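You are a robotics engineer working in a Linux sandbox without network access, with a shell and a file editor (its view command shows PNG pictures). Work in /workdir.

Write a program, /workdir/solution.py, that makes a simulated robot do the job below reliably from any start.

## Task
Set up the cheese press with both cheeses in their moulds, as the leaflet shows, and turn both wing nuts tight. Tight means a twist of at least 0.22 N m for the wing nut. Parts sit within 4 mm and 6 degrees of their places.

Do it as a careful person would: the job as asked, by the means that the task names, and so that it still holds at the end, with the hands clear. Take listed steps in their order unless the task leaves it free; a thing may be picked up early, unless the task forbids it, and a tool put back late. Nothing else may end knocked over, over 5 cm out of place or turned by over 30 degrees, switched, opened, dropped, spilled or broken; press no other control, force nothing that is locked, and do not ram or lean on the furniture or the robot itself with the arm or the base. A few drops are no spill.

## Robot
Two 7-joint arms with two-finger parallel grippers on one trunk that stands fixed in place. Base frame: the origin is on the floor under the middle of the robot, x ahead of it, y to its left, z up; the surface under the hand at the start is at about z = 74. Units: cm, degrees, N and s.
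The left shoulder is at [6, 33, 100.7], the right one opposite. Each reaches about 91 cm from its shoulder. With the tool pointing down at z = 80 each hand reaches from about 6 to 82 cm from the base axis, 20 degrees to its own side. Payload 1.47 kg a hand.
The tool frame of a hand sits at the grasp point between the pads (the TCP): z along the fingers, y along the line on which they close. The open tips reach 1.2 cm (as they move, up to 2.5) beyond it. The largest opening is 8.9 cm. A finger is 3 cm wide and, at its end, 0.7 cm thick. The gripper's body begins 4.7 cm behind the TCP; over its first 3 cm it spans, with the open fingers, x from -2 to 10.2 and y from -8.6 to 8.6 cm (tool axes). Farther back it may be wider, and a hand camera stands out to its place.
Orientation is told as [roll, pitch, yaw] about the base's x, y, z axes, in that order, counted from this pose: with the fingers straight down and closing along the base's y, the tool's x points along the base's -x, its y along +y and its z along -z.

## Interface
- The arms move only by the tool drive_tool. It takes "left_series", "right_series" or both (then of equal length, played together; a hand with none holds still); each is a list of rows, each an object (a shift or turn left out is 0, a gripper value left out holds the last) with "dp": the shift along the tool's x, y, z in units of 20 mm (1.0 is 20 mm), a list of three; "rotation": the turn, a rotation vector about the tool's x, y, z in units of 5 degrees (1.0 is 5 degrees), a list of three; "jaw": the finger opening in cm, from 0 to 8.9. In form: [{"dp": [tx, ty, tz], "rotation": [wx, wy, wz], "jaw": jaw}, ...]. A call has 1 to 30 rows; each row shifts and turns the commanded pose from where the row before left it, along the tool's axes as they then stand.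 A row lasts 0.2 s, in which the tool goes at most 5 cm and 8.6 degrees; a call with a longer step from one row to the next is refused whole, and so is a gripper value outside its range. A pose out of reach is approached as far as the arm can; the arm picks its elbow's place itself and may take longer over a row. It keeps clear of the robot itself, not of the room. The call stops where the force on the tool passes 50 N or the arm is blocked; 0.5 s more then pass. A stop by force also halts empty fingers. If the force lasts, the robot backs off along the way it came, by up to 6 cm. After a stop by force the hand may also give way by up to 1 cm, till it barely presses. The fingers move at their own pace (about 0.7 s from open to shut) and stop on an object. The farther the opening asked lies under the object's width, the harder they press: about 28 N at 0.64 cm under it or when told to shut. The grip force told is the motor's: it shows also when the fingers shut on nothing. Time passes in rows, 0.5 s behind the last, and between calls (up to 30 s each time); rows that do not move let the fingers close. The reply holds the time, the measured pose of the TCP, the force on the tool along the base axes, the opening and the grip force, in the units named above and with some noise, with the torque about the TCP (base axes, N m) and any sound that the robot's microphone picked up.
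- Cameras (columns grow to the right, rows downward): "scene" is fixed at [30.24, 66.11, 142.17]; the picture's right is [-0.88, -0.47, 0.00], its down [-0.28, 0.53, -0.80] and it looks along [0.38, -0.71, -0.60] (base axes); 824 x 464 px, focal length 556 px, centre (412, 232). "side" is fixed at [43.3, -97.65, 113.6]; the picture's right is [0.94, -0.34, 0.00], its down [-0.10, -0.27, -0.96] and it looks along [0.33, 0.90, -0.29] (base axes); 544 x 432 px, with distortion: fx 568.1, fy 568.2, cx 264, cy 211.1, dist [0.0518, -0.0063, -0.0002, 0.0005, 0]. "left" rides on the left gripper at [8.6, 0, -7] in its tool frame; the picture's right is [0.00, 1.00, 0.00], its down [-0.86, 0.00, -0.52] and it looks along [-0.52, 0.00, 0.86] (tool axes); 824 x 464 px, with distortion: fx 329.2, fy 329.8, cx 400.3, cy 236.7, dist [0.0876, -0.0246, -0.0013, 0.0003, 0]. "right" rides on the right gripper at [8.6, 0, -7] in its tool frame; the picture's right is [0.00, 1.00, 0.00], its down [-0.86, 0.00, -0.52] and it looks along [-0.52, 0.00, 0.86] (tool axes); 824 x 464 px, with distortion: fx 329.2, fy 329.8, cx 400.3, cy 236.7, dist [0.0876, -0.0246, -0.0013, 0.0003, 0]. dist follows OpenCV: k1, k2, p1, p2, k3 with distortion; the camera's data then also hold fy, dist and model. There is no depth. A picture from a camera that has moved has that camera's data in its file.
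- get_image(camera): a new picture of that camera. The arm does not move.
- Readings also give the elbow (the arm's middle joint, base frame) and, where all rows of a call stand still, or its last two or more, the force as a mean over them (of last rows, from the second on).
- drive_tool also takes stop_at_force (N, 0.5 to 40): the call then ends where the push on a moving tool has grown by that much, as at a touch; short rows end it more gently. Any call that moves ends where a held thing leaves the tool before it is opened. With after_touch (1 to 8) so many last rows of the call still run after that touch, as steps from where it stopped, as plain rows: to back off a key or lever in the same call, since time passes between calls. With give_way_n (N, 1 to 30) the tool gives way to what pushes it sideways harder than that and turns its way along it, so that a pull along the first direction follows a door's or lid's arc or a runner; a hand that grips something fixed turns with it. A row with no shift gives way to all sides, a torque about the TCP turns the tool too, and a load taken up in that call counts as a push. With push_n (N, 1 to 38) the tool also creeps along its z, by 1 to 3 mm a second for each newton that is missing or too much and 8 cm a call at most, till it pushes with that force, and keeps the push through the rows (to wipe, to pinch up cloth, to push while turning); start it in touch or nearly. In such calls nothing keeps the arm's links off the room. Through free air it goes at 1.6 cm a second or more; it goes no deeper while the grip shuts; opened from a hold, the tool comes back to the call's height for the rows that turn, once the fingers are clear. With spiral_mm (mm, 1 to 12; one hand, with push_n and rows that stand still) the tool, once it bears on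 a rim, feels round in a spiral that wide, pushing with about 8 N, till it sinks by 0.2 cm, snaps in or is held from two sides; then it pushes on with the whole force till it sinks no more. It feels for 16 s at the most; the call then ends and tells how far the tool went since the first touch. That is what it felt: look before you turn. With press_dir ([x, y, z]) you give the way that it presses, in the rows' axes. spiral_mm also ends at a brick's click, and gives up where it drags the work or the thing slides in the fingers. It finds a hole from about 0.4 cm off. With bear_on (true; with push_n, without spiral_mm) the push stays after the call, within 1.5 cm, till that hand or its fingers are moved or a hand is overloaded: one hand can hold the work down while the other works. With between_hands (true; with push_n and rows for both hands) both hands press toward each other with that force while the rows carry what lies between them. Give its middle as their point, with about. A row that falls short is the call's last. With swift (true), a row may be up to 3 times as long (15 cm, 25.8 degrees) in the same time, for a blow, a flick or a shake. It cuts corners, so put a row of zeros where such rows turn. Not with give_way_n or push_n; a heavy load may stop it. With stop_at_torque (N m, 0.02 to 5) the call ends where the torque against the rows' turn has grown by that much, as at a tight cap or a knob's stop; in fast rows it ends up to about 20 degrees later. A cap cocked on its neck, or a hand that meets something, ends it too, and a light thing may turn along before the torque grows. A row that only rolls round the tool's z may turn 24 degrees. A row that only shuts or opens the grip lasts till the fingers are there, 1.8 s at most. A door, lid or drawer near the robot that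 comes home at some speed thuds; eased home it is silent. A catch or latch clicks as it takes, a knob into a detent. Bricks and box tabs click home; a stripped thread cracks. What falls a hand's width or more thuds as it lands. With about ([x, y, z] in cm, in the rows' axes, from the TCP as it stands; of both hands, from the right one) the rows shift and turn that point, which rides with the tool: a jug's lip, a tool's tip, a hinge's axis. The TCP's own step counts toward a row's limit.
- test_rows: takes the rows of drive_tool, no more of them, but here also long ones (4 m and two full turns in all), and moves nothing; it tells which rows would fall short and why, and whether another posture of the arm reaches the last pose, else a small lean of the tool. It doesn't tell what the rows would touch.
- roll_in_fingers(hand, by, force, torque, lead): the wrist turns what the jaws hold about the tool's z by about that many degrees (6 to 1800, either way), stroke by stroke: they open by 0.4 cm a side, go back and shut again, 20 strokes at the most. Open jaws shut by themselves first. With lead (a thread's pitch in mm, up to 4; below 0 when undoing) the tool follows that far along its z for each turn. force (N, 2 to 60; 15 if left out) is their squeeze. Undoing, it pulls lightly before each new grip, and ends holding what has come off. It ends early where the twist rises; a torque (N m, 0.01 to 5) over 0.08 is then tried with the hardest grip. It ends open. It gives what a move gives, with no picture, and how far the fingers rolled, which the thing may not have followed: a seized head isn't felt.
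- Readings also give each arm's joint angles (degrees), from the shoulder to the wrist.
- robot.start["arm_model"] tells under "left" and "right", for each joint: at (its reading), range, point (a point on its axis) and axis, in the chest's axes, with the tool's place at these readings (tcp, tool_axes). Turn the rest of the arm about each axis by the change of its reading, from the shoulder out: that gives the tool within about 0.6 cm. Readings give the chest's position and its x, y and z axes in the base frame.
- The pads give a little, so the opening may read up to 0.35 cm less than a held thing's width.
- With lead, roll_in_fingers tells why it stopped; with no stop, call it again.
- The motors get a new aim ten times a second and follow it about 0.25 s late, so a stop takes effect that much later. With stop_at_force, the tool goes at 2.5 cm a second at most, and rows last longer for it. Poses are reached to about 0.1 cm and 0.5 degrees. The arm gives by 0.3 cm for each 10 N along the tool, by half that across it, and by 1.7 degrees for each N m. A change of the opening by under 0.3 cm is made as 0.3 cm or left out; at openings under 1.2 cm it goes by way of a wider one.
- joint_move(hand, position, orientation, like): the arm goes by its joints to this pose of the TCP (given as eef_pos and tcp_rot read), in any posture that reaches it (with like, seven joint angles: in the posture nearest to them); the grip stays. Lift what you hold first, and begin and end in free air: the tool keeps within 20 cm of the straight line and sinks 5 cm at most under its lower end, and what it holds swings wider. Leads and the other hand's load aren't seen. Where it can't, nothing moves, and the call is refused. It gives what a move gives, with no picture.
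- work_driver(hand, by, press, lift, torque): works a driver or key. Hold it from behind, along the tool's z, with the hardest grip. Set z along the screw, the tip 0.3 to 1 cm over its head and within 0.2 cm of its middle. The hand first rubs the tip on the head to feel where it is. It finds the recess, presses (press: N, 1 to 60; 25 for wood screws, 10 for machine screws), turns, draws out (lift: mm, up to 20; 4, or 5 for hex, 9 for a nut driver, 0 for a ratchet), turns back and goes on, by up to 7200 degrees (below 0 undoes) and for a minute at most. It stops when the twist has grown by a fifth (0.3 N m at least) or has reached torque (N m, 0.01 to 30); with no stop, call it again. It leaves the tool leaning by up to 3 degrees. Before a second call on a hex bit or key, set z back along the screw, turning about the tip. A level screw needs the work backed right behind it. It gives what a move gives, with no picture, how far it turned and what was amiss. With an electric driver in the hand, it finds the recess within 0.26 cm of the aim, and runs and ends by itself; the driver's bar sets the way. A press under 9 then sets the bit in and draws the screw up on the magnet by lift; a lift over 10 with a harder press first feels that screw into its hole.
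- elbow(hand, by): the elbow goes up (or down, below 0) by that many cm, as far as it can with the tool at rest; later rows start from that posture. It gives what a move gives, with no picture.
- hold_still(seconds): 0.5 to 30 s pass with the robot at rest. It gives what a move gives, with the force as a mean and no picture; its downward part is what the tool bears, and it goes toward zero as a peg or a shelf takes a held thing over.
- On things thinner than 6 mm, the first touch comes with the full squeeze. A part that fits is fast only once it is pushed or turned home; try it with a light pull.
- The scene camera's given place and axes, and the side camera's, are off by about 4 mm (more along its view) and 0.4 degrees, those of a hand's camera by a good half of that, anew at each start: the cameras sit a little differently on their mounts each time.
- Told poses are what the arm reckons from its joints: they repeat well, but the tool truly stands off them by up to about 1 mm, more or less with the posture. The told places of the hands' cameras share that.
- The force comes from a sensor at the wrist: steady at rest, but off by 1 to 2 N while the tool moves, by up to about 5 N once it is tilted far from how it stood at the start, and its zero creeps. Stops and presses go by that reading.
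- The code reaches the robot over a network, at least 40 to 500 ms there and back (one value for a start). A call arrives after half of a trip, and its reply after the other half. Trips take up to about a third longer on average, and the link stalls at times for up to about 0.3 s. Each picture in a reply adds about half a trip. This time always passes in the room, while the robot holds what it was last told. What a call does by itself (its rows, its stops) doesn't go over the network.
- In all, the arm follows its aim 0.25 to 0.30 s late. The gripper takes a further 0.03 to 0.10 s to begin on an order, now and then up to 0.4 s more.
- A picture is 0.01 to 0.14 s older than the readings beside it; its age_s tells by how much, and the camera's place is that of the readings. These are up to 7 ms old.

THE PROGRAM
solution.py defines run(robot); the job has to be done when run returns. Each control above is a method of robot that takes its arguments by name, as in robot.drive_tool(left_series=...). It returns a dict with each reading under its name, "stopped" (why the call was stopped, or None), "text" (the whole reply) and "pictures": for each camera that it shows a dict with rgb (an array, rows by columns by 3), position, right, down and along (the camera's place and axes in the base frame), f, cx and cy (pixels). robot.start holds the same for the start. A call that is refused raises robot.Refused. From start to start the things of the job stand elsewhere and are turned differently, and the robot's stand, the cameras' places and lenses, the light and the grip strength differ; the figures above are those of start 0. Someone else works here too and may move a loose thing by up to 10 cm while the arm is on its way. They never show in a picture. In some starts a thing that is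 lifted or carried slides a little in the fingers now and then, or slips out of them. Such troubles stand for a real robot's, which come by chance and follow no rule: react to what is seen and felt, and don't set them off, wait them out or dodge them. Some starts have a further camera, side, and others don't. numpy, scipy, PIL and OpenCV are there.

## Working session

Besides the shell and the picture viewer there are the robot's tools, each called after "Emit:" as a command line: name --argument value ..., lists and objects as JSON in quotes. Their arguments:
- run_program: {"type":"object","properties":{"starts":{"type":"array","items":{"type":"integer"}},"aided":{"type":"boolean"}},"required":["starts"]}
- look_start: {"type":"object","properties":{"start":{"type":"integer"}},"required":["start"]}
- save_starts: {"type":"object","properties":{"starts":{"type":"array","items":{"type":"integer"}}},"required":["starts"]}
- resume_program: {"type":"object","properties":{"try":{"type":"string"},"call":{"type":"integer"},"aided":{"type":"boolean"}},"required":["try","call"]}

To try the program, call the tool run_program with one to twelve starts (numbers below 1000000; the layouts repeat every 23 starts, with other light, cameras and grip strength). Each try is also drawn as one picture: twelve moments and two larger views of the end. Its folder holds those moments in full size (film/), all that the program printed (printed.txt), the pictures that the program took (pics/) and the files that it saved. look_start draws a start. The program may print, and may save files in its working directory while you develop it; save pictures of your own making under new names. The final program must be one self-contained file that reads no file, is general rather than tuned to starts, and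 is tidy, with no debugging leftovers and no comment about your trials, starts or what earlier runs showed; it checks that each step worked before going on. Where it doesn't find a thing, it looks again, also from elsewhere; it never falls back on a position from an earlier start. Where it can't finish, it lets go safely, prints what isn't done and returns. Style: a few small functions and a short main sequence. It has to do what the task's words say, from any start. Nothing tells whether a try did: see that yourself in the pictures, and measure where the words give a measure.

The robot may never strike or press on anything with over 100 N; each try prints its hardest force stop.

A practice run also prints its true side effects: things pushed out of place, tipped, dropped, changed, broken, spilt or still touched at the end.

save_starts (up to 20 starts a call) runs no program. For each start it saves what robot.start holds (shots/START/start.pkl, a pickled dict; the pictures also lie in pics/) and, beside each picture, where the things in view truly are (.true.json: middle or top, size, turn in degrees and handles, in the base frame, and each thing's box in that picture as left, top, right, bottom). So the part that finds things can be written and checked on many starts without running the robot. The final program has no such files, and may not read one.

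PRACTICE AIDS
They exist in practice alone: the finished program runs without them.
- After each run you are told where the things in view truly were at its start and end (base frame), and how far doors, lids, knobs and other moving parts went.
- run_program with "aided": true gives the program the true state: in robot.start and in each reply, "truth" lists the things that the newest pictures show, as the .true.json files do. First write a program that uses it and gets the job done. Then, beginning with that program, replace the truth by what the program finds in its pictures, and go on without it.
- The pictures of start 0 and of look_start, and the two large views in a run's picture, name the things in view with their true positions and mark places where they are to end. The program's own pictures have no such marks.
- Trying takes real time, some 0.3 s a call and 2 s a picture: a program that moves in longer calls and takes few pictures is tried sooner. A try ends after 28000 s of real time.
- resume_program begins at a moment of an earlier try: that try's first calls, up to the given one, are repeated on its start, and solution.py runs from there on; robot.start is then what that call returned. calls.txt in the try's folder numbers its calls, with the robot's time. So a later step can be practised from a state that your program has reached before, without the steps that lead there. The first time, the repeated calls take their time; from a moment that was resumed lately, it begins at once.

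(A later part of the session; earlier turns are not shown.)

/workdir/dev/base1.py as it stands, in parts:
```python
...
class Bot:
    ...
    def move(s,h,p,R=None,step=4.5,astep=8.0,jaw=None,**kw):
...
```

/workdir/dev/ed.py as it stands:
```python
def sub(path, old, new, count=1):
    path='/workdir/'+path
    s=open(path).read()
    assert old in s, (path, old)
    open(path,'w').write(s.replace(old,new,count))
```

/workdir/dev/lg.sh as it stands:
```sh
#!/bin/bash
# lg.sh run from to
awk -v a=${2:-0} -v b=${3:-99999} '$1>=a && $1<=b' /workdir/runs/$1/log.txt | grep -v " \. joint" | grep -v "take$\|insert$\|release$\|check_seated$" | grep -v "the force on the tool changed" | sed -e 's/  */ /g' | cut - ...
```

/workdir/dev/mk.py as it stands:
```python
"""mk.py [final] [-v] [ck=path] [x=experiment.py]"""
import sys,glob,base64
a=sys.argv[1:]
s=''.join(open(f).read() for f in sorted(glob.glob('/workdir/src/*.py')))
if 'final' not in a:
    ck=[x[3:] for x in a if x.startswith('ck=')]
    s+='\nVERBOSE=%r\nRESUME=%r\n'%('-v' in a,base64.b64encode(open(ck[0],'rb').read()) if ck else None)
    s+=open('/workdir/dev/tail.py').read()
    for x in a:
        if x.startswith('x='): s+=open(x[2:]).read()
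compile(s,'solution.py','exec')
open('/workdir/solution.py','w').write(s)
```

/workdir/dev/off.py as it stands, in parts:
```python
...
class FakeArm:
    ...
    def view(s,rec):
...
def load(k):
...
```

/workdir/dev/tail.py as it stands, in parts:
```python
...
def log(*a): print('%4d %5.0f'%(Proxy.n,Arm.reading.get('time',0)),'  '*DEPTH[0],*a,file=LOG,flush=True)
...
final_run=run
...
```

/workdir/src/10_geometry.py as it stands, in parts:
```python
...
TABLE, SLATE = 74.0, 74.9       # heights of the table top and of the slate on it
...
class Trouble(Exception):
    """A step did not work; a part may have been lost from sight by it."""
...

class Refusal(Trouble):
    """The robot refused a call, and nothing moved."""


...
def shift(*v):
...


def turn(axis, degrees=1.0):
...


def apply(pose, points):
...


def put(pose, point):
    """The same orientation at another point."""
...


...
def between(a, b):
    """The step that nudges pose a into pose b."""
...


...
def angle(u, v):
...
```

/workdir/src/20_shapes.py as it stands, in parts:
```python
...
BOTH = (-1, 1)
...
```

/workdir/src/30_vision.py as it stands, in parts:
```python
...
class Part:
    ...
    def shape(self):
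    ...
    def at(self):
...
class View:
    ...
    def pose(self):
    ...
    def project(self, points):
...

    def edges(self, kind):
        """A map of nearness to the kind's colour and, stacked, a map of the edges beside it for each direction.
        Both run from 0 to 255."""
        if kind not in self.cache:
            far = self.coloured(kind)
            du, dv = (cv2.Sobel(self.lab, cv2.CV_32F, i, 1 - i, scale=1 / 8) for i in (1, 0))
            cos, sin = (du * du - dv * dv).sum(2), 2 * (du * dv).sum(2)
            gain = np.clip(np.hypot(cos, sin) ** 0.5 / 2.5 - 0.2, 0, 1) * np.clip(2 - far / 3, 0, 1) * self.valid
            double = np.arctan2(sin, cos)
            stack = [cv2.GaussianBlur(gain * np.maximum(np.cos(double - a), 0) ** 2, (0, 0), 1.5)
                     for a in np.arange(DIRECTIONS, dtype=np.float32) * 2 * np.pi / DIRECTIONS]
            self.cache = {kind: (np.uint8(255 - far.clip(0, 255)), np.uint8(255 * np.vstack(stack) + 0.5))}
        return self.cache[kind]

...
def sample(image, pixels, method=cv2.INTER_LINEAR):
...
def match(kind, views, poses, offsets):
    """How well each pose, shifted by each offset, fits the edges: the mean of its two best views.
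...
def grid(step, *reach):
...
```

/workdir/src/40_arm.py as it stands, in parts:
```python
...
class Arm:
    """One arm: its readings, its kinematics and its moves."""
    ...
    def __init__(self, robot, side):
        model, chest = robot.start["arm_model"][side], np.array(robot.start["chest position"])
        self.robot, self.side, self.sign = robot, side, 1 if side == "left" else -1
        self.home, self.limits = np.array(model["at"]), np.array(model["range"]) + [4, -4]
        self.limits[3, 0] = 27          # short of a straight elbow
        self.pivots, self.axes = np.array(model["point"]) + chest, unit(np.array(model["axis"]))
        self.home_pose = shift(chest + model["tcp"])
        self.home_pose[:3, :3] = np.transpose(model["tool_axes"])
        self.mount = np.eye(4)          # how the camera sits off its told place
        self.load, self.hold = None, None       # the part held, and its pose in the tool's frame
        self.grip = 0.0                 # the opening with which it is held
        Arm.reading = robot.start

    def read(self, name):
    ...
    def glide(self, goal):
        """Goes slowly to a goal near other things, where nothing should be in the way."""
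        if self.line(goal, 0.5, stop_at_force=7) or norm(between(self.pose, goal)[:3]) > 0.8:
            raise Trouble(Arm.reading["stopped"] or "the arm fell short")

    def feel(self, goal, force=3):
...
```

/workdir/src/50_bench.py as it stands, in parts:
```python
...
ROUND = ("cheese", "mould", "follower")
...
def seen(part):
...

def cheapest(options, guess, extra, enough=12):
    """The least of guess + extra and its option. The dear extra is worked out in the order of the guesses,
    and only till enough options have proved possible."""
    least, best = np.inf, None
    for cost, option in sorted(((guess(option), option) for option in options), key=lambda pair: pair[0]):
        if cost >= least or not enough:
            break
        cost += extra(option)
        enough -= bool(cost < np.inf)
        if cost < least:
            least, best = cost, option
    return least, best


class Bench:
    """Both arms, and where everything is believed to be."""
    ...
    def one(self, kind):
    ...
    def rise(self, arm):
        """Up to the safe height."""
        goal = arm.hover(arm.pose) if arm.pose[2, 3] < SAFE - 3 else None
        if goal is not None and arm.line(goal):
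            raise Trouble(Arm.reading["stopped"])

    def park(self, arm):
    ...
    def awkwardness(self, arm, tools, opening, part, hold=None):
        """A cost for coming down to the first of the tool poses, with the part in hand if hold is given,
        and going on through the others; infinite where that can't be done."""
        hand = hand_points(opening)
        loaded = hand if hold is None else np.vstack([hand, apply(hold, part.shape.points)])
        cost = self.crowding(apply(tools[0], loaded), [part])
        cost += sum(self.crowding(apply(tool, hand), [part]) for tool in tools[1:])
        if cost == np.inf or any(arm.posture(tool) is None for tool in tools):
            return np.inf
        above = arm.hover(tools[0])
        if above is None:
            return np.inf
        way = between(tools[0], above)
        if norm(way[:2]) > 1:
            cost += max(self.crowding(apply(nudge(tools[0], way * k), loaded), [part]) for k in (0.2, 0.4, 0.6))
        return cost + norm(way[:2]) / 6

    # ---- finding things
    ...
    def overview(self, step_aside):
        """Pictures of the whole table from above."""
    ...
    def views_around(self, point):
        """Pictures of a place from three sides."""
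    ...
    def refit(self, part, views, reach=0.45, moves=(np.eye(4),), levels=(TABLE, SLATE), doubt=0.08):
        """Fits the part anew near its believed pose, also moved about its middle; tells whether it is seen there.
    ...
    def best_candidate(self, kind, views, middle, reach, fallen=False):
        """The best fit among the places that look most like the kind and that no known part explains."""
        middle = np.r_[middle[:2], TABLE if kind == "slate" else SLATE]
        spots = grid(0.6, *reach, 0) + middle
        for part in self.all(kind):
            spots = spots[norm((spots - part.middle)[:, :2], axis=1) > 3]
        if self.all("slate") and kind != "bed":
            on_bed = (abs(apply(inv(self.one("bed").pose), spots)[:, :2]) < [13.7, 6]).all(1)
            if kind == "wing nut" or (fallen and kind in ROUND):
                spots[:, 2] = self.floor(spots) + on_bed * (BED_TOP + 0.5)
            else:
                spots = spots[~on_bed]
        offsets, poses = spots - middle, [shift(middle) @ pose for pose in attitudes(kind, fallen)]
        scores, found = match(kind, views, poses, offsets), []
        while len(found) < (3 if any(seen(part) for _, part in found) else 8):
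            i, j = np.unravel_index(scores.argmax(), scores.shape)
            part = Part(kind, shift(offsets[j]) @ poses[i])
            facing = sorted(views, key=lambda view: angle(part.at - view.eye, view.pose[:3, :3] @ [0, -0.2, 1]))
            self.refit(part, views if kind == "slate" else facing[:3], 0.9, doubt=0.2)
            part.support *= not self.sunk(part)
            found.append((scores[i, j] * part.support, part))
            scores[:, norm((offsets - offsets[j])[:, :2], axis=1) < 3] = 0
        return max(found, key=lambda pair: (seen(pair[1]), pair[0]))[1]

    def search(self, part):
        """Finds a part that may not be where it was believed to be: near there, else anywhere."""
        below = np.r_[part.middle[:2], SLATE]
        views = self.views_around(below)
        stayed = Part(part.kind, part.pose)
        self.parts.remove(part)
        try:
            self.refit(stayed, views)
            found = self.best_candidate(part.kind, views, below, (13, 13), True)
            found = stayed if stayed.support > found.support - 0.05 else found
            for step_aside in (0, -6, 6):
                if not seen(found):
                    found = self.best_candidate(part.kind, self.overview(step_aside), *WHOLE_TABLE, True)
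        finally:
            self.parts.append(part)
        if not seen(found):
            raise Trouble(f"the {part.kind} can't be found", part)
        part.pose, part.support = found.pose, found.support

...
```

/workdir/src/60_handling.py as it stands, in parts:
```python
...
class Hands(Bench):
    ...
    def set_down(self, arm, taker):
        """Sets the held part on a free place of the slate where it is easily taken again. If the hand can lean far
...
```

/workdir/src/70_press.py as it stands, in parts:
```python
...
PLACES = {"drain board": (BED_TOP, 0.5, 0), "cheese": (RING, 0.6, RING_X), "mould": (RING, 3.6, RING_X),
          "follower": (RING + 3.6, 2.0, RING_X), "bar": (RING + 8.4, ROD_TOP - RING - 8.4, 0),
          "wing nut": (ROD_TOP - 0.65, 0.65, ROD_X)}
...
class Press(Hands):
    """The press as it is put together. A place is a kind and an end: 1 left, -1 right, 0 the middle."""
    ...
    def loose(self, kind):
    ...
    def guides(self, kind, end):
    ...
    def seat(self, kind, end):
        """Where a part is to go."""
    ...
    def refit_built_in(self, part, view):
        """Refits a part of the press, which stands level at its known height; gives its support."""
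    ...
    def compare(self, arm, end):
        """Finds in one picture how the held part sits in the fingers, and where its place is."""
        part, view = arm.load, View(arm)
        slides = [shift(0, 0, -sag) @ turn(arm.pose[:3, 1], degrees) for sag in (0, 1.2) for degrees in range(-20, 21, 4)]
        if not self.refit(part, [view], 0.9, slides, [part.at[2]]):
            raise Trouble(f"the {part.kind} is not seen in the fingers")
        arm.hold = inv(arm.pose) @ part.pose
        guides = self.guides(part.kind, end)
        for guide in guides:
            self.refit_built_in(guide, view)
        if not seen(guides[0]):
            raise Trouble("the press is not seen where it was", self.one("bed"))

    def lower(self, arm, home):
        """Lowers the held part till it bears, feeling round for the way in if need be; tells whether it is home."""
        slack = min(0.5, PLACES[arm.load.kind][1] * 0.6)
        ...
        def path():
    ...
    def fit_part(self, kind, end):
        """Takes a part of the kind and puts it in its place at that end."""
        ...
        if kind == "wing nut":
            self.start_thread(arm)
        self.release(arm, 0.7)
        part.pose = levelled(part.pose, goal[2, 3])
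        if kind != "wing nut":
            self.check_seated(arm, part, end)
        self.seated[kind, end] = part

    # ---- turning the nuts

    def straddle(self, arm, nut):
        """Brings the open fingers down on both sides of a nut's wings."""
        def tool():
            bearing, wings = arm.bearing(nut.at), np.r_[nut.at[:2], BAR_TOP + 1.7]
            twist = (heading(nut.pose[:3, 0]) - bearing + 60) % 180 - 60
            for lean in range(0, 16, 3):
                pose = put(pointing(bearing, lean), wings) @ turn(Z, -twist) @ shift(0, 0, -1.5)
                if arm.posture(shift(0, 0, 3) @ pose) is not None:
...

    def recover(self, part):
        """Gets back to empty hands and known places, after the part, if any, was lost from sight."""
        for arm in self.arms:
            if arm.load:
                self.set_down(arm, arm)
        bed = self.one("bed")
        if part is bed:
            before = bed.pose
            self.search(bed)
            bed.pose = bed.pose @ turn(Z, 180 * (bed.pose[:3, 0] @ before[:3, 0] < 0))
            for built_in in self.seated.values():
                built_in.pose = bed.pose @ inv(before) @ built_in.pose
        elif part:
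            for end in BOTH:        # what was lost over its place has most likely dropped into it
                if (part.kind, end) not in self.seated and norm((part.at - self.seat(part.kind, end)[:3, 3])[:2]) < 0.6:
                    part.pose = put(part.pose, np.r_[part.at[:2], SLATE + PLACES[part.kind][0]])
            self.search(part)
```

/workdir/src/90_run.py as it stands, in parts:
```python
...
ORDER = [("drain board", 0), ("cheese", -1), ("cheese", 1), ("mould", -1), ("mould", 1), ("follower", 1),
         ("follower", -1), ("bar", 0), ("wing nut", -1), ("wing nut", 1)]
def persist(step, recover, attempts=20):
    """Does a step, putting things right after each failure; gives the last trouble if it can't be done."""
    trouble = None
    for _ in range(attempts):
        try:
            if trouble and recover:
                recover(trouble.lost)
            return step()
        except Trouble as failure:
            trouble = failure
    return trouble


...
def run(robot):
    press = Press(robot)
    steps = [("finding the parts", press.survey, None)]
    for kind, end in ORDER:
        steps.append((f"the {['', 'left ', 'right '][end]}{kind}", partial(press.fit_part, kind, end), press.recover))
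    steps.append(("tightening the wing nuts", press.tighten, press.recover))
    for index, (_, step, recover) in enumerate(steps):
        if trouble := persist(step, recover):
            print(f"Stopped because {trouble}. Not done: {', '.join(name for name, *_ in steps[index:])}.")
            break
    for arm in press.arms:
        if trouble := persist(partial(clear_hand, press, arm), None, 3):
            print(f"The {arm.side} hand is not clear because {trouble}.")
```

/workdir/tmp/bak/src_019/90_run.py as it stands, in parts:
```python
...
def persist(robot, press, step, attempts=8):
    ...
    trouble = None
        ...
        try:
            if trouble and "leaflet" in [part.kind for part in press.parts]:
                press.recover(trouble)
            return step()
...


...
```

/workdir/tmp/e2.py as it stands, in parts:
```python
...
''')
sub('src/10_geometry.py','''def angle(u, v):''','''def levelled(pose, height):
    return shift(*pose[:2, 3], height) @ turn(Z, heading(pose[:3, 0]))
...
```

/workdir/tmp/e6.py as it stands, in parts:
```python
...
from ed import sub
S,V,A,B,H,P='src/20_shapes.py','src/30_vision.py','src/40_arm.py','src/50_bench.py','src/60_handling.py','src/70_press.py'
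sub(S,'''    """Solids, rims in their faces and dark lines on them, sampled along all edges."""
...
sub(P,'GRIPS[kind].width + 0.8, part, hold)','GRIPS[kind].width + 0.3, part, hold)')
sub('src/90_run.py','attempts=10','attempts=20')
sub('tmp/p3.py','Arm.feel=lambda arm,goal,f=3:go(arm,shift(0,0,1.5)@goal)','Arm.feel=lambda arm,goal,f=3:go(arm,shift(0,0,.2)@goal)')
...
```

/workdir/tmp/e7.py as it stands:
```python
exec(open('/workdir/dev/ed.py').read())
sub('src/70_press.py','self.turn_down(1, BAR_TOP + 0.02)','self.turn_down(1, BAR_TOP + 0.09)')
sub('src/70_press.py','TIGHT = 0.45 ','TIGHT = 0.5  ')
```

```bash
cd /workdir; cp -r src tmp/bak/src_024; cat > tmp/e8.py <<'EOF'
exec(open('/workdir/dev/ed.py').read())
sub('src/50_bench.py','views = self.views_around(below)\n','views = self.views_around(below) or self.overview(0)\n')
sub('src/70_press.py','''        guides = self.guides(part.kind, end)
        for guide in guides:
            self.refit_built_in(guide, view)
        if not seen(guides[0]):
            raise Trouble("the press is not seen where it was", self.one("bed"))
''','''        guides = self.guides(part.kind, end)
        for guide in guides:
            self.refit_built_in(guide, view)
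        if not seen(guides[0]):
            raise Trouble("the press is not seen where it was", self.one("bed"))
        if part.kind == "mould" and guides[1].support < 0.3:
            raise Trouble("the cheese is no longer in its place", guides[1])
''')
sub('src/70_press.py','''    # ---- turning the nuts
''','''    def build(self, places):
        """Fills those of the places that are empty, in their order."""
        for place in places:
            if place not in self.seated:
                self.fit_part(*place)

    # ---- turning the nuts
''')
sub('src/70_press.py','''        elif part:
''','''        elif part:
            self.seated = {place: other for place, other in self.seated.items() if other is not part}
''')
sub('src/90_run.py','''    for kind, end in ORDER:
        steps.append((f"the {['', 'left ', 'right '][end]}{kind}", partial(press.fit_part, kind, end), press.recover))
''','''    for count, (kind, end) in enumerate(ORDER, 1):
        steps.append((f"the {['', 'left ', 'right '][end]}{kind}", partial(press.build, ORDER[:count]), press.recover))
''')
EOF
python3 tmp/e8.py; grep -n "==" runs/024_start37/log.txt | head -5; grep -c REFUSED runs/024_start37/log.txt
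cat > tmp/x_2.py <<'EOF'
def EXPERIMENT(robot):
    inner=Bench.survey
    def survey(s):
        inner(s)
        s.seated['cheese',1]=c=s.loose('cheese')[0]; c.pose=put(c.pose,s.seat('cheese',1)[:3,3])
        bed=s.one('bed'); move=shift(bed.at+[-3,4,0])@turn(Z,6)@shift(-bed.at)
        for p in [bed]+list(s.seated.values()): p.pose=move@p.pose
    Bench.survey=survey
    del ORDER[5:]; Press.tighten=lambda s:None
    final_run(robot)
EOF
ls runs/024_start37/ck*
```

```text
15:  27    57  == drain board 0
28:  48   122  == cheese -1
41:  70   168  == cheese 1
54:  91   208  == mould -1
68: 113   255  == mould 1
0
runs/024_start37/ck0027.pkl
runs/024_start37/ck0048.pkl
runs/024_start37/ck0070.pkl
runs/024_start37/ck0091.pkl
runs/024_start37/ck0113.pkl
runs/024_start37/ck0135.pkl
runs/024_start37/ck0157.pkl
runs/024_start37/ck0170.pkl
runs/024_start37/ck0190.pkl
runs/024_start37/ck0211.pkl
runs/024_start37/ck0262.pkl
runs/024_start37/ck0312.pkl
```

```bash
cd /workdir; python3 dev/mk.py ck=runs/024_start37/ck0070.pkl x=tmp/x_2.py
```

```text
(no output)
```

Emit:
resume_program --try "024_start37" --call 70 --aided true

```text
start 37: the program ran to its end; ended at 504 s after 160 calls; force stops 0; side effects: none; picture: runs/025_start37/film.png
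truly, at the start (base frame, cm): press bed middle [67.1, -3.4, 82.4], turned -103.0 degrees; drain board middle [43.8, -13.2, 76.8], turned 166.0 degrees; cheese mould middle [69.5, 16.5, 77.7], turned -90.0 degrees; small round cheese middle [59.0, 16.5, 76.7], turned -90.0 degrees; follower middle [69.5, -24.5, 77.3], turned -90.0 degrees; cheese mould middle [77.0, 30.2, 77.7], turned -142.0 degrees; small round cheese middle [61.4, 28.6, 76.7], turned -177.0 degrees; follower middle [58.3, -22.5, 77.3], turned 94.0 degrees; press bar middle [59.3, -42.6, 75.7], turned 103.0 degrees; wing nut middle [51.9, 2.8, 75.8], turned 148.0 degrees; wing nut middle [48.5, -2.8, 75.8], turned -179.0 degrees; cheese press parts board middle [60.5, -4.5, 74.4], turned -90.0 degrees
truly, at the end (base frame, cm): press bed middle [67.1, -3.4, 82.4], turned -103.0 degrees; drain board middle [67.1, -3.3, 79.5], turned 77.0 degrees; cheese mould middle [68.3, 1.3, 81.4], turned -14.0 degrees; small round cheese middle [66.1, -8.0, 80.4], turned -59.0 degrees; follower middle [69.5, -24.5, 77.3], turned -90.0 degrees; cheese mould middle [66.1, -8.0, 81.4], turned 138.0 degrees; small round cheese middle [62.8, 28.5, 76.7], turned 173.0 degrees; follower middle [58.3, -22.5, 77.3], turned 94.0 degrees; press bar middle [59.3, -42.6, 75.7], turned 103.0 degrees; wing nut middle [52.1, 2.7, 75.8], turned 148.0 degrees; wing nut middle [48.8, -2.8, 75.8], turned -179.0 degrees; sponge middle [53.5, -70.5, 89.6]; coffee bean beaker middle [39.0, -80.0, 92.0], turned 90.0 degrees
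85 trouble insert the press is not seen where it was
92 search bed
106 trouble take stopped in row 12 (left hand): the force on the tool changed by as much as was asked; the commanded pose now lies on the row's line, as far along as the tool got
114 trouble take stopped in row 12 (left hand): the force on the tool changed by as much as was asked; the commanded pose now lies on the row's line, as far along as the tool got
122 trouble take stopped in row 12 (left hand): the force on the tool changed by as much as was asked; the commanded pose now lies on the row's line, as far along as the tool got
130 trouble take stopped in row 12 (left hand): the force on the tool changed by as much as was asked; the commanded pose now lies on the row's line, as far along as the tool got
138 trouble take stopped in row 12 (left hand): the force on the tool changed by as much as was asked; the commanded pose now lies on the row's line, as far along as the tool got
146 trouble take stopped in row 11 (left hand): the force on the tool changed by as much as was asked; the commanded pose now lies on the row's line, as far along as the tool got
154 trouble take stopped in row 12 (left hand): the force on the tool changed by as much as was asked; the commanded pose now lies on the row's line, as far along as the tool got
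162 trouble take stopped in row 12 (left hand): the force on the tool changed by as much as was asked; the commanded pose now lies on the row's line, as far along as the tool got
170 trouble take stopped in row 12 (left hand): the force on the tool changed by as much as was asked; the commanded pose now lies on the row's line, as far along as the tool got
178 trouble take stopped in row 12 (left hand): the force on the tool changed by as much as was asked; the commanded pose now lies on the row's line, as far along as the tool got
184 trouble take the mould lies otherwise than it seemed
calls 230 sim 503.8 real 347
```

```bash
cd /workdir; bash dev/lg.sh 025_start37 | cut -c1-140 | head -90
```

```text
 70 168 == mould -1
 70 168 plan ('left', array([76.95, 30.27, 74.9 ]), (25, 0, 195))
 76 181 refit mould [76.93 30.19 74.9 ] y-3.4 t0.0 s0.89 err [-0.07 -0.01 0. ] yaw 0.0 tilt 0
 85 198 refit mould [62.86 -0.55 84.41] y-84.8 t1.1 s0.76 err [-0.02 0. 0.21] yaw 0.0 tilt 0
 85 198 refit drain board [63.48 0.49 77.6 ] y84.1 t0.0 s0.13 err [-3.62 3.79 0. ] yaw 7.1 tilt 0
 85 198 refit cheese [63.62 -4.16 78.6 ] y41.0 t0.0 s0.23 err [-2.48 3.84 0. ] yaw 0.0 tilt 0
 85 198 TROUBLE in insert the press is not seen where it was
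 85 198 recover
 85 198 set_down
 90 214 feel left 1.20 mould [60.44 23.47 75.91] y17.3 t0.1 s0.76 err [ 0.04 -0.02 0.21] yaw 0.0 tilt 1
 92 217 search bed
 99 229 refit bed [64.41 0.87 74.9 ] y84.2 t0.0 s0.15 err [-2.69 4.27 0.05] yaw 7.2 tilt 0
 99 229 candidate bed [67.05 -3.37 74.9 ] y77.4 t0.0 s0.60 err [-0.05 0.03 0.05] yaw 0.4 tilt 0
 99 229 == mould -1
 99 229 plan ('left', array([60.44, 23.47, 74.9 ]), (25, 0, 195))
 104 243 refit mould [60.8 23.46 74.9 ] y16.8 t0.0 s0.83 err [-0.1 -0.04 0. ] yaw 0.0 tilt 0
 106 248 recover
 106 248 == mould -1
 106 248 plan ('left', array([60.8 , 23.46, 74.9 ]), (25, 0, 195))
 112 259 refit mould [60.8 23.45 74.9 ] y17.4 t0.0 s0.82 err [-0.1 -0.05 0. ] yaw 0.0 tilt 0
 114 264 recover
 114 264 == mould -1
 114 264 plan ('left', array([60.8 , 23.45, 74.9 ]), (25, 0, 195))
 120 274 refit mould [60.79 23.43 74.9 ] y19.1 t0.0 s0.79 err [-0.11 -0.07 0. ] yaw 0.0 tilt 0
 122 279 recover
 122 279 == mould -1
 122 279 plan ('left', array([60.79, 23.43, 74.9 ]), (25, 0, 195))
 128 290 refit mould [60.79 23.45 74.9 ] y19.4 t0.0 s0.86 err [-0.11 -0.05 0. ] yaw 0.0 tilt 0
 130 295 recover
 130 295 == mould -1
 130 295 plan ('left', array([60.79, 23.45, 74.9 ]), (25, 0, 195))
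 136 306 refit mould [60.8 23.46 74.9 ] y20.4 t0.0 s0.88 err [-0.1 -0.04 0. ] yaw 0.0 tilt 0
 138 311 recover
 138 311 == mould -1
 138 311 plan ('left', array([60.8 , 23.46, 74.9 ]), (25, 300, 195))
 144 324 refit mould [60.75 23.49 74.9 ] y22.3 t0.0 s0.79 err [-0.15 -0.01 0. ] yaw 0.0 tilt 0
 146 328 recover
 146 328 == mould -1
 146 328 plan ('left', array([60.75, 23.49, 74.9 ]), (25, 300, 195))
 152 339 refit mould [60.76 23.49 74.9 ] y23.7 t0.0 s0.84 err [-0.14 -0.01 0. ] yaw 0.0 tilt 0
 154 344 recover
 154 344 == mould -1
 154 344 plan ('left', array([60.76, 23.49, 74.9 ]), (25, 300, 195))
 160 355 refit mould [60.74 23.51 74.9 ] y25.5 t0.0 s0.85 err [-0.16 0.01 0. ] yaw 0.0 tilt 0
 162 360 recover
 162 360 == mould -1
 162 360 plan ('left', array([60.74, 23.51, 74.9 ]), (25, 300, 195))
 168 371 refit mould [60.75 23.49 74.9 ] y25.9 t0.0 s0.84 err [-0.15 -0.01 0. ] yaw 0.0 tilt 0
 170 376 recover
 170 376 == mould -1
 170 376 plan ('left', array([60.75, 23.49, 74.9 ]), (25, 300, 195))
 176 386 refit mould [60.77 23.51 74.9 ] y26.7 t0.0 s0.83 err [-0.13 0.01 0. ] yaw 0.0 tilt 0
 178 391 recover
 178 391 == mould -1
 178 391 plan ('left', array([60.77, 23.51, 74.9 ]), (25, 300, 195))
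 184 402 refit mould [60.76 23.49 74.9 ] y28.2 t0.0 s0.86 err [-0.14 -0.01 0. ] yaw 0.0 tilt 0
 184 402 TROUBLE in take the mould lies otherwise than it seemed
 184 402 recover
 184 402 == mould -1
 184 402 plan ('left', array([60.76, 23.49, 74.9 ]), (25, 345, 195))
 190 415 refit mould [60.8 23.46 74.9 ] y31.3 t0.0 s0.88 err [-0.1 -0.04 0. ] yaw 0.0 tilt 0
 199 433 refit mould [65.75 -4.21 84.23] y-69.2 t0.0 s0.72 err [-0.05 0.09 0.03] yaw 0.0 tilt 1
 199 433 refit drain board [67.09 -3.27 77.6 ] y77.0 t0.0 s0.69 err [-0.01 0.03 0. ] yaw -0.0 tilt 0
 199 433 refit cheese [66.11 -7.95 78.6 ] y34.7 t0.0 s0.82 err [0.01 0.05 0. ] yaw 0.0 tilt 0
 203 446 feel left 0.55 mould [66.09 -7.98 78.65] y-69.1 t0.1 s0.72 err [-0.01 0.12 0.05] yaw 0.0 tilt 1
 206 449 refit mould [66.04 -7.97 78.6 ] y-69.4 t0.0 s0.91 err [-0.06 0.03 0. ] yaw 0.0 tilt 0
 206 449 refit drain board [67.1 -3.27 77.6 ] y76.9 t0.0 s0.82 err [-0. 0.03 0. ] yaw -0.1 tilt 0
 206 449 == mould 1
 206 449 plan ('left', array([69.45, 16.53, 74.9 ]), (25, 330, 330))
 212 464 refit mould [69.4 16.52 74.9 ] y1.5 t0.0 s0.89 err [-0.1 0.02 0. ] yaw 0.0 tilt 0
 221 482 refit mould [65.64 -1.39 84.33] y78.1 t0.0 s0.65 err [0.04 0.01 0.03] yaw 0.0 tilt 0
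 221 482 refit drain board [67.13 -3.36 77.6 ] y76.8 t0.0 s0.81 err [ 0.03 -0.06 0. ] yaw -0.2 tilt 0
 221 482 refit cheese [68.31 1.4 78.6 ] y-0.5 t0.0 s0.82 err [2.21 9.4 0. ] yaw 0.0 tilt 0
 225 495 feel left 0.53 mould [68.32 1.24 78.61] y78.1 t0.0 s0.65 err [ 0.02 -0.06 0.01] yaw 0.0 tilt 0
 228 498 refit mould [68.31 1.22 78.6 ] y77.0 t0.0 s0.78 err [ 0.01 -0.08 0. ] yaw 0.0 tilt 0
 228 498 refit drain board [67.12 -3.38 77.6 ] y76.7 t0.0 s0.79 err [ 0.02 -0.08 0. ] yaw -0.3 tilt 0
```

```bash
cd /workdir; python3 tmp/m.py tmp/a.png 2 0.6 runs/025_start37/v0221.jpg runs/025_start37/v0199.jpg
```

```text
(no output)
```

View /workdir/tmp/a.png

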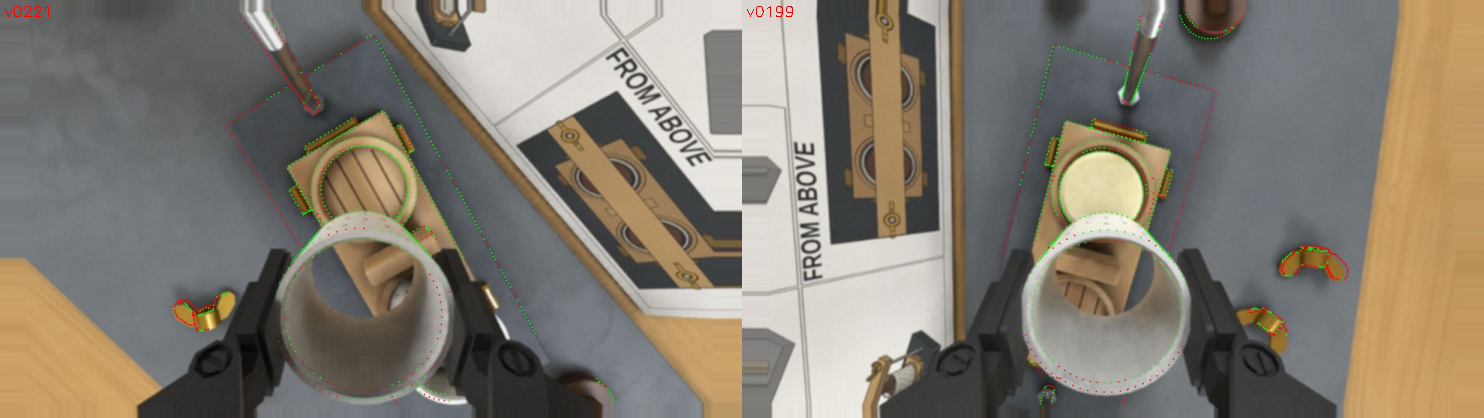

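```bash
cd /workdir; cat > tmp/pl.py <<'EOF'
exec(open('/workdir/dev/sim.py').read())
for run in sys.argv[1:]:
    want={}
    for l in open(f'/workdir/runs/{run}/log.txt'):
        m=re.match(r'\s*(\d+).*refit cheese \[(.*?)\]',l)
        if m and abs(float(m[2].split()[2])-78.6)<.01: want[int(m[1])]=np.array(m[2].split(),float)
    d=f'/workdir/runs/{run}/'; recs=pickle.load(open(d+'views.pkl','rb')); st=pickle.load(open(sorted(glob.glob(d+'ck*.pkl'))[0],'rb'))
    arms={s:FakeArm(s) for s in('left','right')}
    for s,(m,g) in zip(arms,st['arms']): arms[s].mount,arms[s].grey=m,g
    files=sorted(f for f in glob.glob(d+'pics/*.png') if not os.path.basename(f).startswith('000_'))[-len(recs):]; out=[]
    for r,f in zip(recs,files):
        if r['n'] not in want: continue
        v=arms[r['side']].view(dict(r,pic=dict(json.load(open(f[:-3]+'json')),rgb=cv2.imread(f)[:,:,::-1].copy()),tag=''))
        row=[]
        for c in (want[r['n']],):
            top=grid(0.1,1.2,1.2,0)+c+3.6*Z; L=sample(v.lab,v.project(top)[None])[0,:,0]
            out.append('%.0f/%.1f'%(np.median(L),np.ptp(np.percentile(L,(5,50)))))
        # the other ring, where it is empty
        if len(out)==1:
            b=[p for p in pickle.load(open(sorted(glob.glob(d+'ck*.pkl'))[1],'rb'))['parts'] if p[0]=='drain board'][0][1][:3,3]
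            o=np.r_[2*b[:2]-c[:2],c[2]]; px=v.project(grid(0.1,1.2,1.2,0)+o+.0*Z); L=sample(v.lab,px[None])[0,:,0]
            out.append('(empty %.0f/%.1f)'%(np.median(L),np.ptp(np.percentile(L,(5,50)))))
    print(run,*out)
EOF
OMP_NUM_THREADS=1 python3 tmp/pl.py 025_start37 $(cd runs; ls -d 024_* 021_*) 2>&1 | tail -30
```

```text
025_start37 50/21.4 (empty 57/30.4) 86/5.2 58/15.8
021_start15 72/6.9 (empty 70/27.8) 78/15.8 99/0.3 76/9.0
021_start16 76/3.9 (empty 64/21.7) 98/11.3 99/1.7 82/9.1
021_start17 68/4.4 (empty 50/17.4) 69/6.2 99/1.2 67/3.3
021_start18 75/4.9 (empty 63/25.1) 95/0.7 87/5.1 92/2.3 95/2.6 73/5.1
021_start19 64/4.2 (empty 62/20.1) 79/3.0 79/0.6 64/2.6 87/15.8 77/3.5 64/5.2
021_start2 65/4.4 (empty 58/19.9) 83/14.0 83/2.9 70/5.8
021_start3 82/8.7 (empty 0/0.0) 81/13.2 91/5.0 78/5.4
021_start4 65/4.6 (empty 63/20.4) 69/12.9 94/2.5 68/3.9
021_start5 80/4.7 (empty 0/0.0) 92/2.3 99/2.0 85/5.4
021_start6 50/24.6 (empty 57/28.8)
024_start16 80/5.2 (empty 60/21.5) 74/2.7 91/2.8 92/15.0
024_start20 72/2.5 (empty 55/21.9) 81/2.5 92/4.1 85/7.7
024_start21 69/7.2 (empty 57/21.9) 70/5.7 82/2.1 69/6.3
024_start22 72/3.0 (empty 55/23.1) 73/2.7 97/3.7 74/6.4
024_start23 70/9.6 (empty 51/16.8) 70/4.0 86/4.7 80/10.0
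024_start24 62/2.9 (empty 47/17.5) 65/2.5 86/3.7 70/5.2
024_start35 67/2.5 (empty 0/0.0) 66/2.6 83/3.6 80/6.3
024_start37 82/7.3 (empty 69/20.7) 61/4.1 82/4.3 70/5.1
024_start41 69/2.4 (empty 52/19.5) 72/2.5 86/3.3 75/4.9
024_start6 68/3.2 (empty 52/16.7) 61/2.6 66/10.8 83/3.1 69/5.5
```

```bash
cd /workdir; python3 - <<'EOF'
s=open('tmp/pl.py').read()
s=s.replace("for run in sys.argv[1:]:","def hat(L): return np.percentile(cv2.morphologyEx(L.reshape(int(len(L)**.5),-1),cv2.MORPH_BLACKHAT,np.ones((6,6))),90)\nfor run in sys.argv[1:]:")
s=s.replace("'%.0f/%.1f'%(np.median(L),np.ptp(np.percentile(L,(5,50))))","'%d:%.1f'%(r['n'],hat(L))").replace("'(empty %.0f/%.1f)'%(np.median(L),np.ptp(np.percentile(L,(5,50))))","'(empty %.1f)'%hat(L)")
s=s.replace("np.ones((6,6))","np.ones((7,7))")
open('tmp/pl.py','w').write(s)
EOF
OMP_NUM_THREADS=1 python3 tmp/pl.py 025_start37 $(cd runs; ls -d 024_* 021_*) 2>&1 | tail -30; bash dev/lg.sh 021_start6 85 125 | cut -c1-130
```

```text
025_start37 85:8.6 (empty 9.9) 199:2.2 221:13.6
021_start15 82:1.2 (empty 22.4) 127:1.9 143:0.4 165:3.3
021_start16 76:1.3 (empty 12.4) 127:0.9 143:1.1 165:2.7
021_start17 70:1.6 (empty 15.1) 91:1.5 106:1.1 128:2.8
021_start18 111:1.7 (empty 18.0) 118:0.6 224:1.4 303:1.5 318:1.7 340:3.8
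021_start19 68:1.1 (empty 15.9) 90:0.8 97:0.6 103:0.9 118:1.7 134:2.6 156:2.9
021_start2 70:1.2 (empty 18.6) 115:1.5 131:2.1 153:2.4
021_start3 86:1.6 (empty 0.0) 108:1.6 124:3.0 146:4.2
021_start4 70:1.3 (empty 16.2) 91:1.7 106:2.0 128:1.9
021_start5 85:1.3 (empty 0.0) 118:1.2 133:1.3 155:3.2
021_start6 112:10.0 (empty 7.5)
024_start16 70:1.2 (empty 11.6) 91:1.3 106:1.9 128:3.2
024_start20 68:1.0 (empty 17.1) 89:1.0 104:2.8 143:4.2
024_start21 70:1.2 (empty 19.0) 91:1.3 106:1.6 128:2.6
024_start22 76:1.3 (empty 13.1) 97:1.0 112:2.6 134:2.3
024_start23 70:1.2 (empty 14.5) 91:0.9 106:3.3 128:1.7
024_start24 82:1.2 (empty 11.5) 103:1.4 118:2.5 140:2.7
024_start35 84:1.5 (empty 0.0) 106:1.4 121:3.0 143:4.1
024_start37 70:1.5 (empty 18.3) 91:1.4 106:2.8 128:2.5
024_start41 69:1.3 (empty 17.1) 90:1.4 105:2.6 127:3.4
024_start6 82:1.3 (empty 12.5) 109:1.0 147:3.7 175:1.5 224:3.4
 87 196 feel left 0.50 drain board [69.02 5.44 77.59] y90.0 t0.1 s0.81 err [ 0.03 -0.06 -0.01] yaw 0.0 tilt 0
 90 199 refit drain board [69. 5.45 77.6 ] y90.0 t0.0 s0.81 err [ 0. -0.05 0. ] yaw 0.0 tilt 0
 90 199 refit bed [68.96 5.41 74.9 ] y90.0 t0.0 s0.55 err [-0.04 -0.09 0.05] yaw -0.0 tilt 0
 90 199 == cheese -1
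 90 199 plan ('left', array([64.08, 26.37, 74.9 ]), (38, 30, 285))
 97 220 refit cheese [64.03 26.37 74.9 ] y0.3 t0.0 s0.86 err [ 0.03 -0.13 0. ] yaw 0.0 tilt 0
 106 235 refit cheese [65.51 -0.49 80.93] y-15.3 t1.7 s0.76 err [-0.04 -0.17 -0.07] yaw 0.0 tilt 1
 106 235 refit drain board [69.04 5.42 77.6 ] y89.9 t0.0 s0.79 err [ 0.04 -0.08 0. ] yaw -0.1 tilt 0
 109 242 feel left 0.55 cheese [69.04 0.59 78.65] y-15.6 t0.2 s0.76 err [-0.05 -0.1 -0.05] yaw 0.0 tilt 2
 112 245 refit cheese [69.1 0.62 78.6 ] y-15.7 t0.0 s0.86 err [-0. -0.08 0. ] yaw 0.0 tilt 0
 112 245 refit drain board [69.08 5.44 77.6 ] y89.9 t0.0 s0.80 err [ 0.08 -0.06 0. ] yaw -0.1 tilt 0
 112 245 == cheese 1
 112 245 plan None
 112 245 inspect
 118 260 refit cheese [73.24 39.24 74.9 ] y2.3 t0.0 s0.86 err [ 0.04 -0.06 0. ] yaw 0.0 tilt 0
 124 268 refit cheese [73.19 39.26 74.9 ] y1.3 t0.0 s0.89 err [-0.01 -0.04 0. ] yaw 0.0 tilt 0
```

```bash
cd /workdir; ls runs/021_start6/pics/*.png | wc -l; python3 -c "
import pickle;print(len(pickle.load(open('runs/021_start6/views.pkl','rb'))))"; sed -i 's/grid(0.1,1.2,1.2,0)/grid(0.1,.95,.95,0)/g' tmp/pl.py; OMP_NUM_THREADS=1 python3 tmp/pl.py 025_start37 $(cd runs; ls -d 024_* 021_*) 2>&1 | sed -E 's/ [0-9]+:/ /g' | cut -d' ' -f2- | tr '\n' '|'
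```

```text
141
137
9.2 (empty 12.9) 1.7 15.5|1.3 (empty 26.7) 2.1 0.4 3.2|1.3 (empty 20.3) 1.6 0.8 1.8|1.7 (empty 15.8) 1.4 1.0 2.2|1.8 (empty 23.2) 0.6 1.5 1.5 1.5 4.2|1.2 (empty 19.6) 0.7 0.6 1.0 1.8 2.2 3.0|1.2 (empty 19.3) 1.8 1.3 1.7|1.3 (empty 0.0) 1.7 1.4 3.3|1.2 (empty 18.3) 1.6 1.7 2.0|1.3 (empty 0.0) 1.3 0.6 2.4|10.7 (empty 9.3)|1.3 (empty 19.4) 1.3 1.9 3.1|1.0 (empty 18.7) 1.1 1.5 3.3|1.7 (empty 20.8) 1.3 1.1 1.7|1.3 (empty 20.8) 1.0 2.5 1.7|1.3 (empty 15.4) 1.2 3.6 1.5|1.1 (empty 19.5) 1.5 1.6 3.2|1.4 (empty 0.0) 1.5 3.1 4.2|1.4 (empty 20.0) 1.2 1.9 2.2|1.3 (empty 17.7) 1.5 2.4 3.0|1.3 (empty 18.6) 1.1 3.7 1.2 2.3|
```

```bash
cd /workdir; ls runs/021_start6/pics/*.png | sed 's/.*\///' | tr '\n' ' ' | cut -c1-420; python3 tmp/m.py tmp/a.png 1 0.5 runs/021_start6/v0112.jpg
```

```text
000_left.png 000_right.png 000_scene.png 000_side.png 004_left.png 006_left.png 008_left.png 011_left.png 014_right.png 017_right.png 019_right.png 022_right.png 025_right.png 027_right.png 030_right.png 034_left.png 036_left.png 039_left.png 041_left.png 045_right.png 047_right.png 050_right.png 052_right.png 056_left.png 058_left.png 061_left.png 063_left.png 067_right.png 069_right.png 072_right.png 074_right.png 
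```

View /workdir/tmp/a.png

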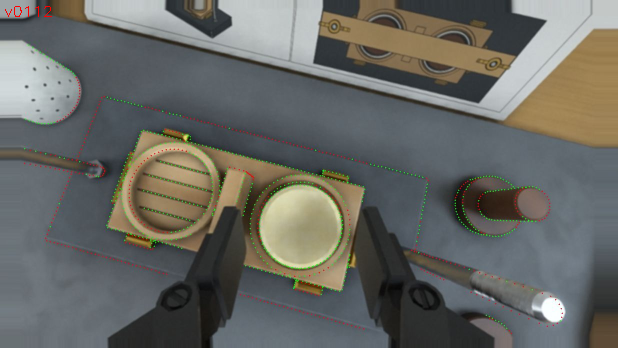

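```bash
cd /workdir; cat > tmp/e9.py <<'EOF'
exec(open('/workdir/dev/ed.py').read())
sub('src/10_geometry.py','''class Refusal(Trouble):
''','''class Bump(Trouble):
    """The hand met something where nothing should be."""


class Refusal(Trouble):
''')
sub('src/30_vision.py','''    def edges(self, kind):
''','''    def grooved(self, point):
        """Whether thin dark lines cross a small level patch round the point."""
        patch = sample(self.lab, self.project(grid(0.1, 0.95, 0.95, 0) + point).reshape(19, 19, 2))[..., 0]
        return np.percentile(cv2.morphologyEx(patch, cv2.MORPH_BLACKHAT, np.ones((7, 7))), 90) > 8

    def edges(self, kind):
''')
sub('src/40_arm.py','''        Arm.reading = robot.start
''','''        self.bumps = []                 # the goals on the way to which the hand met something
        Arm.reading = robot.start
''')
sub('src/40_arm.py','''                raise Trouble(Arm.reading["stopped"])
        except Refusal''','''                raise Bump(Arm.reading["stopped"])
        except Refusal''')
sub('src/40_arm.py','''            raise Trouble(Arm.reading["stopped"] or "the arm fell short")
''','''            self.bumps.append(goal)
            raise Bump(Arm.reading["stopped"] or "the arm fell short")
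''')
sub('src/50_bench.py','''            raise Trouble(Arm.reading["stopped"])
''','''            raise Bump(Arm.reading["stopped"])
''',2)
sub('src/50_bench.py','''        return cost + norm(way[:2]) / 6
''','''        for tool, bump in product(tools, arm.bumps):
            cost += 6 * np.exp(-norm(between(tool, bump) / [3, 3, 3, 35, 35, 35]) ** 2)
        return cost + norm(way[:2]) / 6
''')
sub('src/50_bench.py','''def cheapest(''','''def facing(views, part):
    """The three views that look most squarely at the part."""
    return sorted(views, key=lambda view: angle(part.at - view.eye, view.pose[:3, :3] @ [0, -0.2, 1]))[:3]


def cheapest(''')
sub('src/50_bench.py','''            facing = sorted(views, key=lambda view: angle(part.at - view.eye, view.pose[:3, :3] @ [0, -0.2, 1]))
            self.refit(part, views if kind == "slate" else facing[:3], 0.9, doubt=0.2)
''','''            self.refit(part, views if kind == "slate" else facing(views, part), 0.9, doubt=0.2)
''')
sub('src/70_press.py','''guides[1].support < 0.3:''','''view.grooved(guides[1].at + guides[1].shape.height * Z):''')
s=open('/workdir/src/70_press.py').read()
s=s[:s.index('    def recover(self, part):')]+'''    def find_again(self, part):
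        """Finds a part that was lost from sight. What is built into the bed has moved with the bed."""
        self.seated = {place: other for place, other in self.seated.items() if other is not part}
        before = part.pose
        for end in BOTH if part.kind in ROUND else ():      # what was lost over its place has likely dropped into it
            if self.has_guides(part.kind, end) and norm((part.at - self.seat(part.kind, end)[:3, 3])[:2]) < 0.6:
                part.pose = put(part.pose, np.r_[part.at[:2], SLATE + PLACES[part.kind][0]])
        self.search(part)
        if part.kind == "bed":
            part.pose = part.pose @ turn(Z, 180 * (part.pose[:3, 0] @ before[:3, 0] < 0))
            for built_in in self.seated.values():
                built_in.pose = part.pose @ inv(before) @ built_in.pose

    def recover(self, trouble):
        """Gets back to empty hands and known places."""
        for arm in self.arms:
            if arm.load:
                self.set_down(arm, arm)
        if trouble.lost:
            self.find_again(trouble.lost)
        if isinstance(trouble, Bump):
            views = self.overview(0)
            for part in [part for kind in ("bed", *PLACES) for part in self.loose(kind)]:
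                if not self.refit(part, facing(views, part), doubt=0.2):
                    self.find_again(part)


'''
open('/workdir/src/70_press.py','w').write(s)
sub('src/90_run.py','recover(trouble.lost)','recover(trouble)')
EOF
python3 tmp/e9.py; grep -n "Bump" src/*.py | wc -l
```

```text
6
```

```bash
cd /workdir; cat > tmp/e9.py <<'EOF'
exec(open('/workdir/dev/ed.py').read())
s=open('/workdir/src/70_press.py').read()
a,b=s.index('    def find_again(self, part):'),s.index('    def recover(self, trouble):')
s=s[:a]+'''    def find_again(self, part):
        """Finds a part that was lost from sight. What is built into the bed has moved with the bed."""
        bed = self.one("bed")
        if part is bed:
            before = bed.pose
            self.search(bed)
            bed.pose = bed.pose @ turn(Z, 180 * (bed.pose[:3, 0] @ before[:3, 0] < 0))
            for built_in in self.seated.values():
                built_in.pose = bed.pose @ inv(before) @ built_in.pose
            return
        self.seated = {place: other for place, other in self.seated.items() if other is not part}
        height, _, out = PLACES[part.kind]
        if norm(abs(apply(inv(bed.pose), part.at)[:2]) - [out, 0]) < 0.7:       # it has likely dropped into its place
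            part.pose = put(part.pose, np.r_[part.at[:2], SLATE + height])
        self.search(part)

'''+s[b:]
open('/workdir/src/70_press.py','w').write(s)
EOF
python3 tmp/e9.py; python3 dev/mk.py ck=runs/024_start37/ck0070.pkl x=tmp/x_2.py
```

```text
(no output)
```

Emit:
resume_program --try "024_start37" --call 70 --aided true

```text
start 37: the program ran to its end; ended at 524 s after 167 calls; force stops 0; side effects: none; picture: runs/026_start37/film.png
truly, at the start (base frame, cm): press bed middle [67.1, -3.4, 82.4], turned -103.0 degrees; drain board middle [43.8, -13.2, 76.8], turned 166.0 degrees; cheese mould middle [69.5, 16.5, 77.7], turned -90.0 degrees; small round cheese middle [59.0, 16.5, 76.7], turned -90.0 degrees; follower middle [69.5, -24.5, 77.3], turned -90.0 degrees; cheese mould middle [77.0, 30.2, 77.7], turned -142.0 degrees; small round cheese middle [61.4, 28.6, 76.7], turned -177.0 degrees; follower middle [58.3, -22.5, 77.3], turned 94.0 degrees; press bar middle [59.3, -42.6, 75.7], turned 103.0 degrees; wing nut middle [51.9, 2.8, 75.8], turned 148.0 degrees; wing nut middle [48.5, -2.8, 75.8], turned -179.0 degrees; cheese press parts board middle [60.5, -4.5, 74.4], turned -90.0 degrees
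truly, at the end (base frame, cm): press bed middle [67.1, -3.4, 82.4], turned -103.0 degrees; drain board middle [67.1, -3.3, 79.5], turned 77.0 degrees; cheese mould middle [68.2, 1.3, 81.4], turned 43.0 degrees; small round cheese middle [66.1, -8.0, 80.4], turned -59.0 degrees; follower middle [69.5, -24.5, 77.3], turned -90.0 degrees; cheese mould middle [66.1, -8.1, 81.4], turned -153.0 degrees; small round cheese middle [68.3, 1.4, 80.4], turned -148.0 degrees; follower middle [58.3, -22.5, 77.3], turned 94.0 degrees; press bar middle [59.3, -42.6, 75.7], turned 103.0 degrees; wing nut middle [52.1, 2.7, 75.8], turned 148.0 degrees; wing nut middle [48.8, -2.8, 75.8], turned -179.0 degrees; sponge middle [53.5, -70.5, 89.6]; coffee bean beaker middle [39.0, -80.0, 92.0], turned 90.0 degrees
85 trouble insert the press is not seen where it was
92 search bed
106 trouble take stopped in row 12 (left hand): the force on the tool changed by as much as was asked; the commanded pose now lies on the row's line, as far along as the tool got
161 trouble insert the cheese is no longer in its place
168 search cheese
calls 237 sim 524.0 real 430
```

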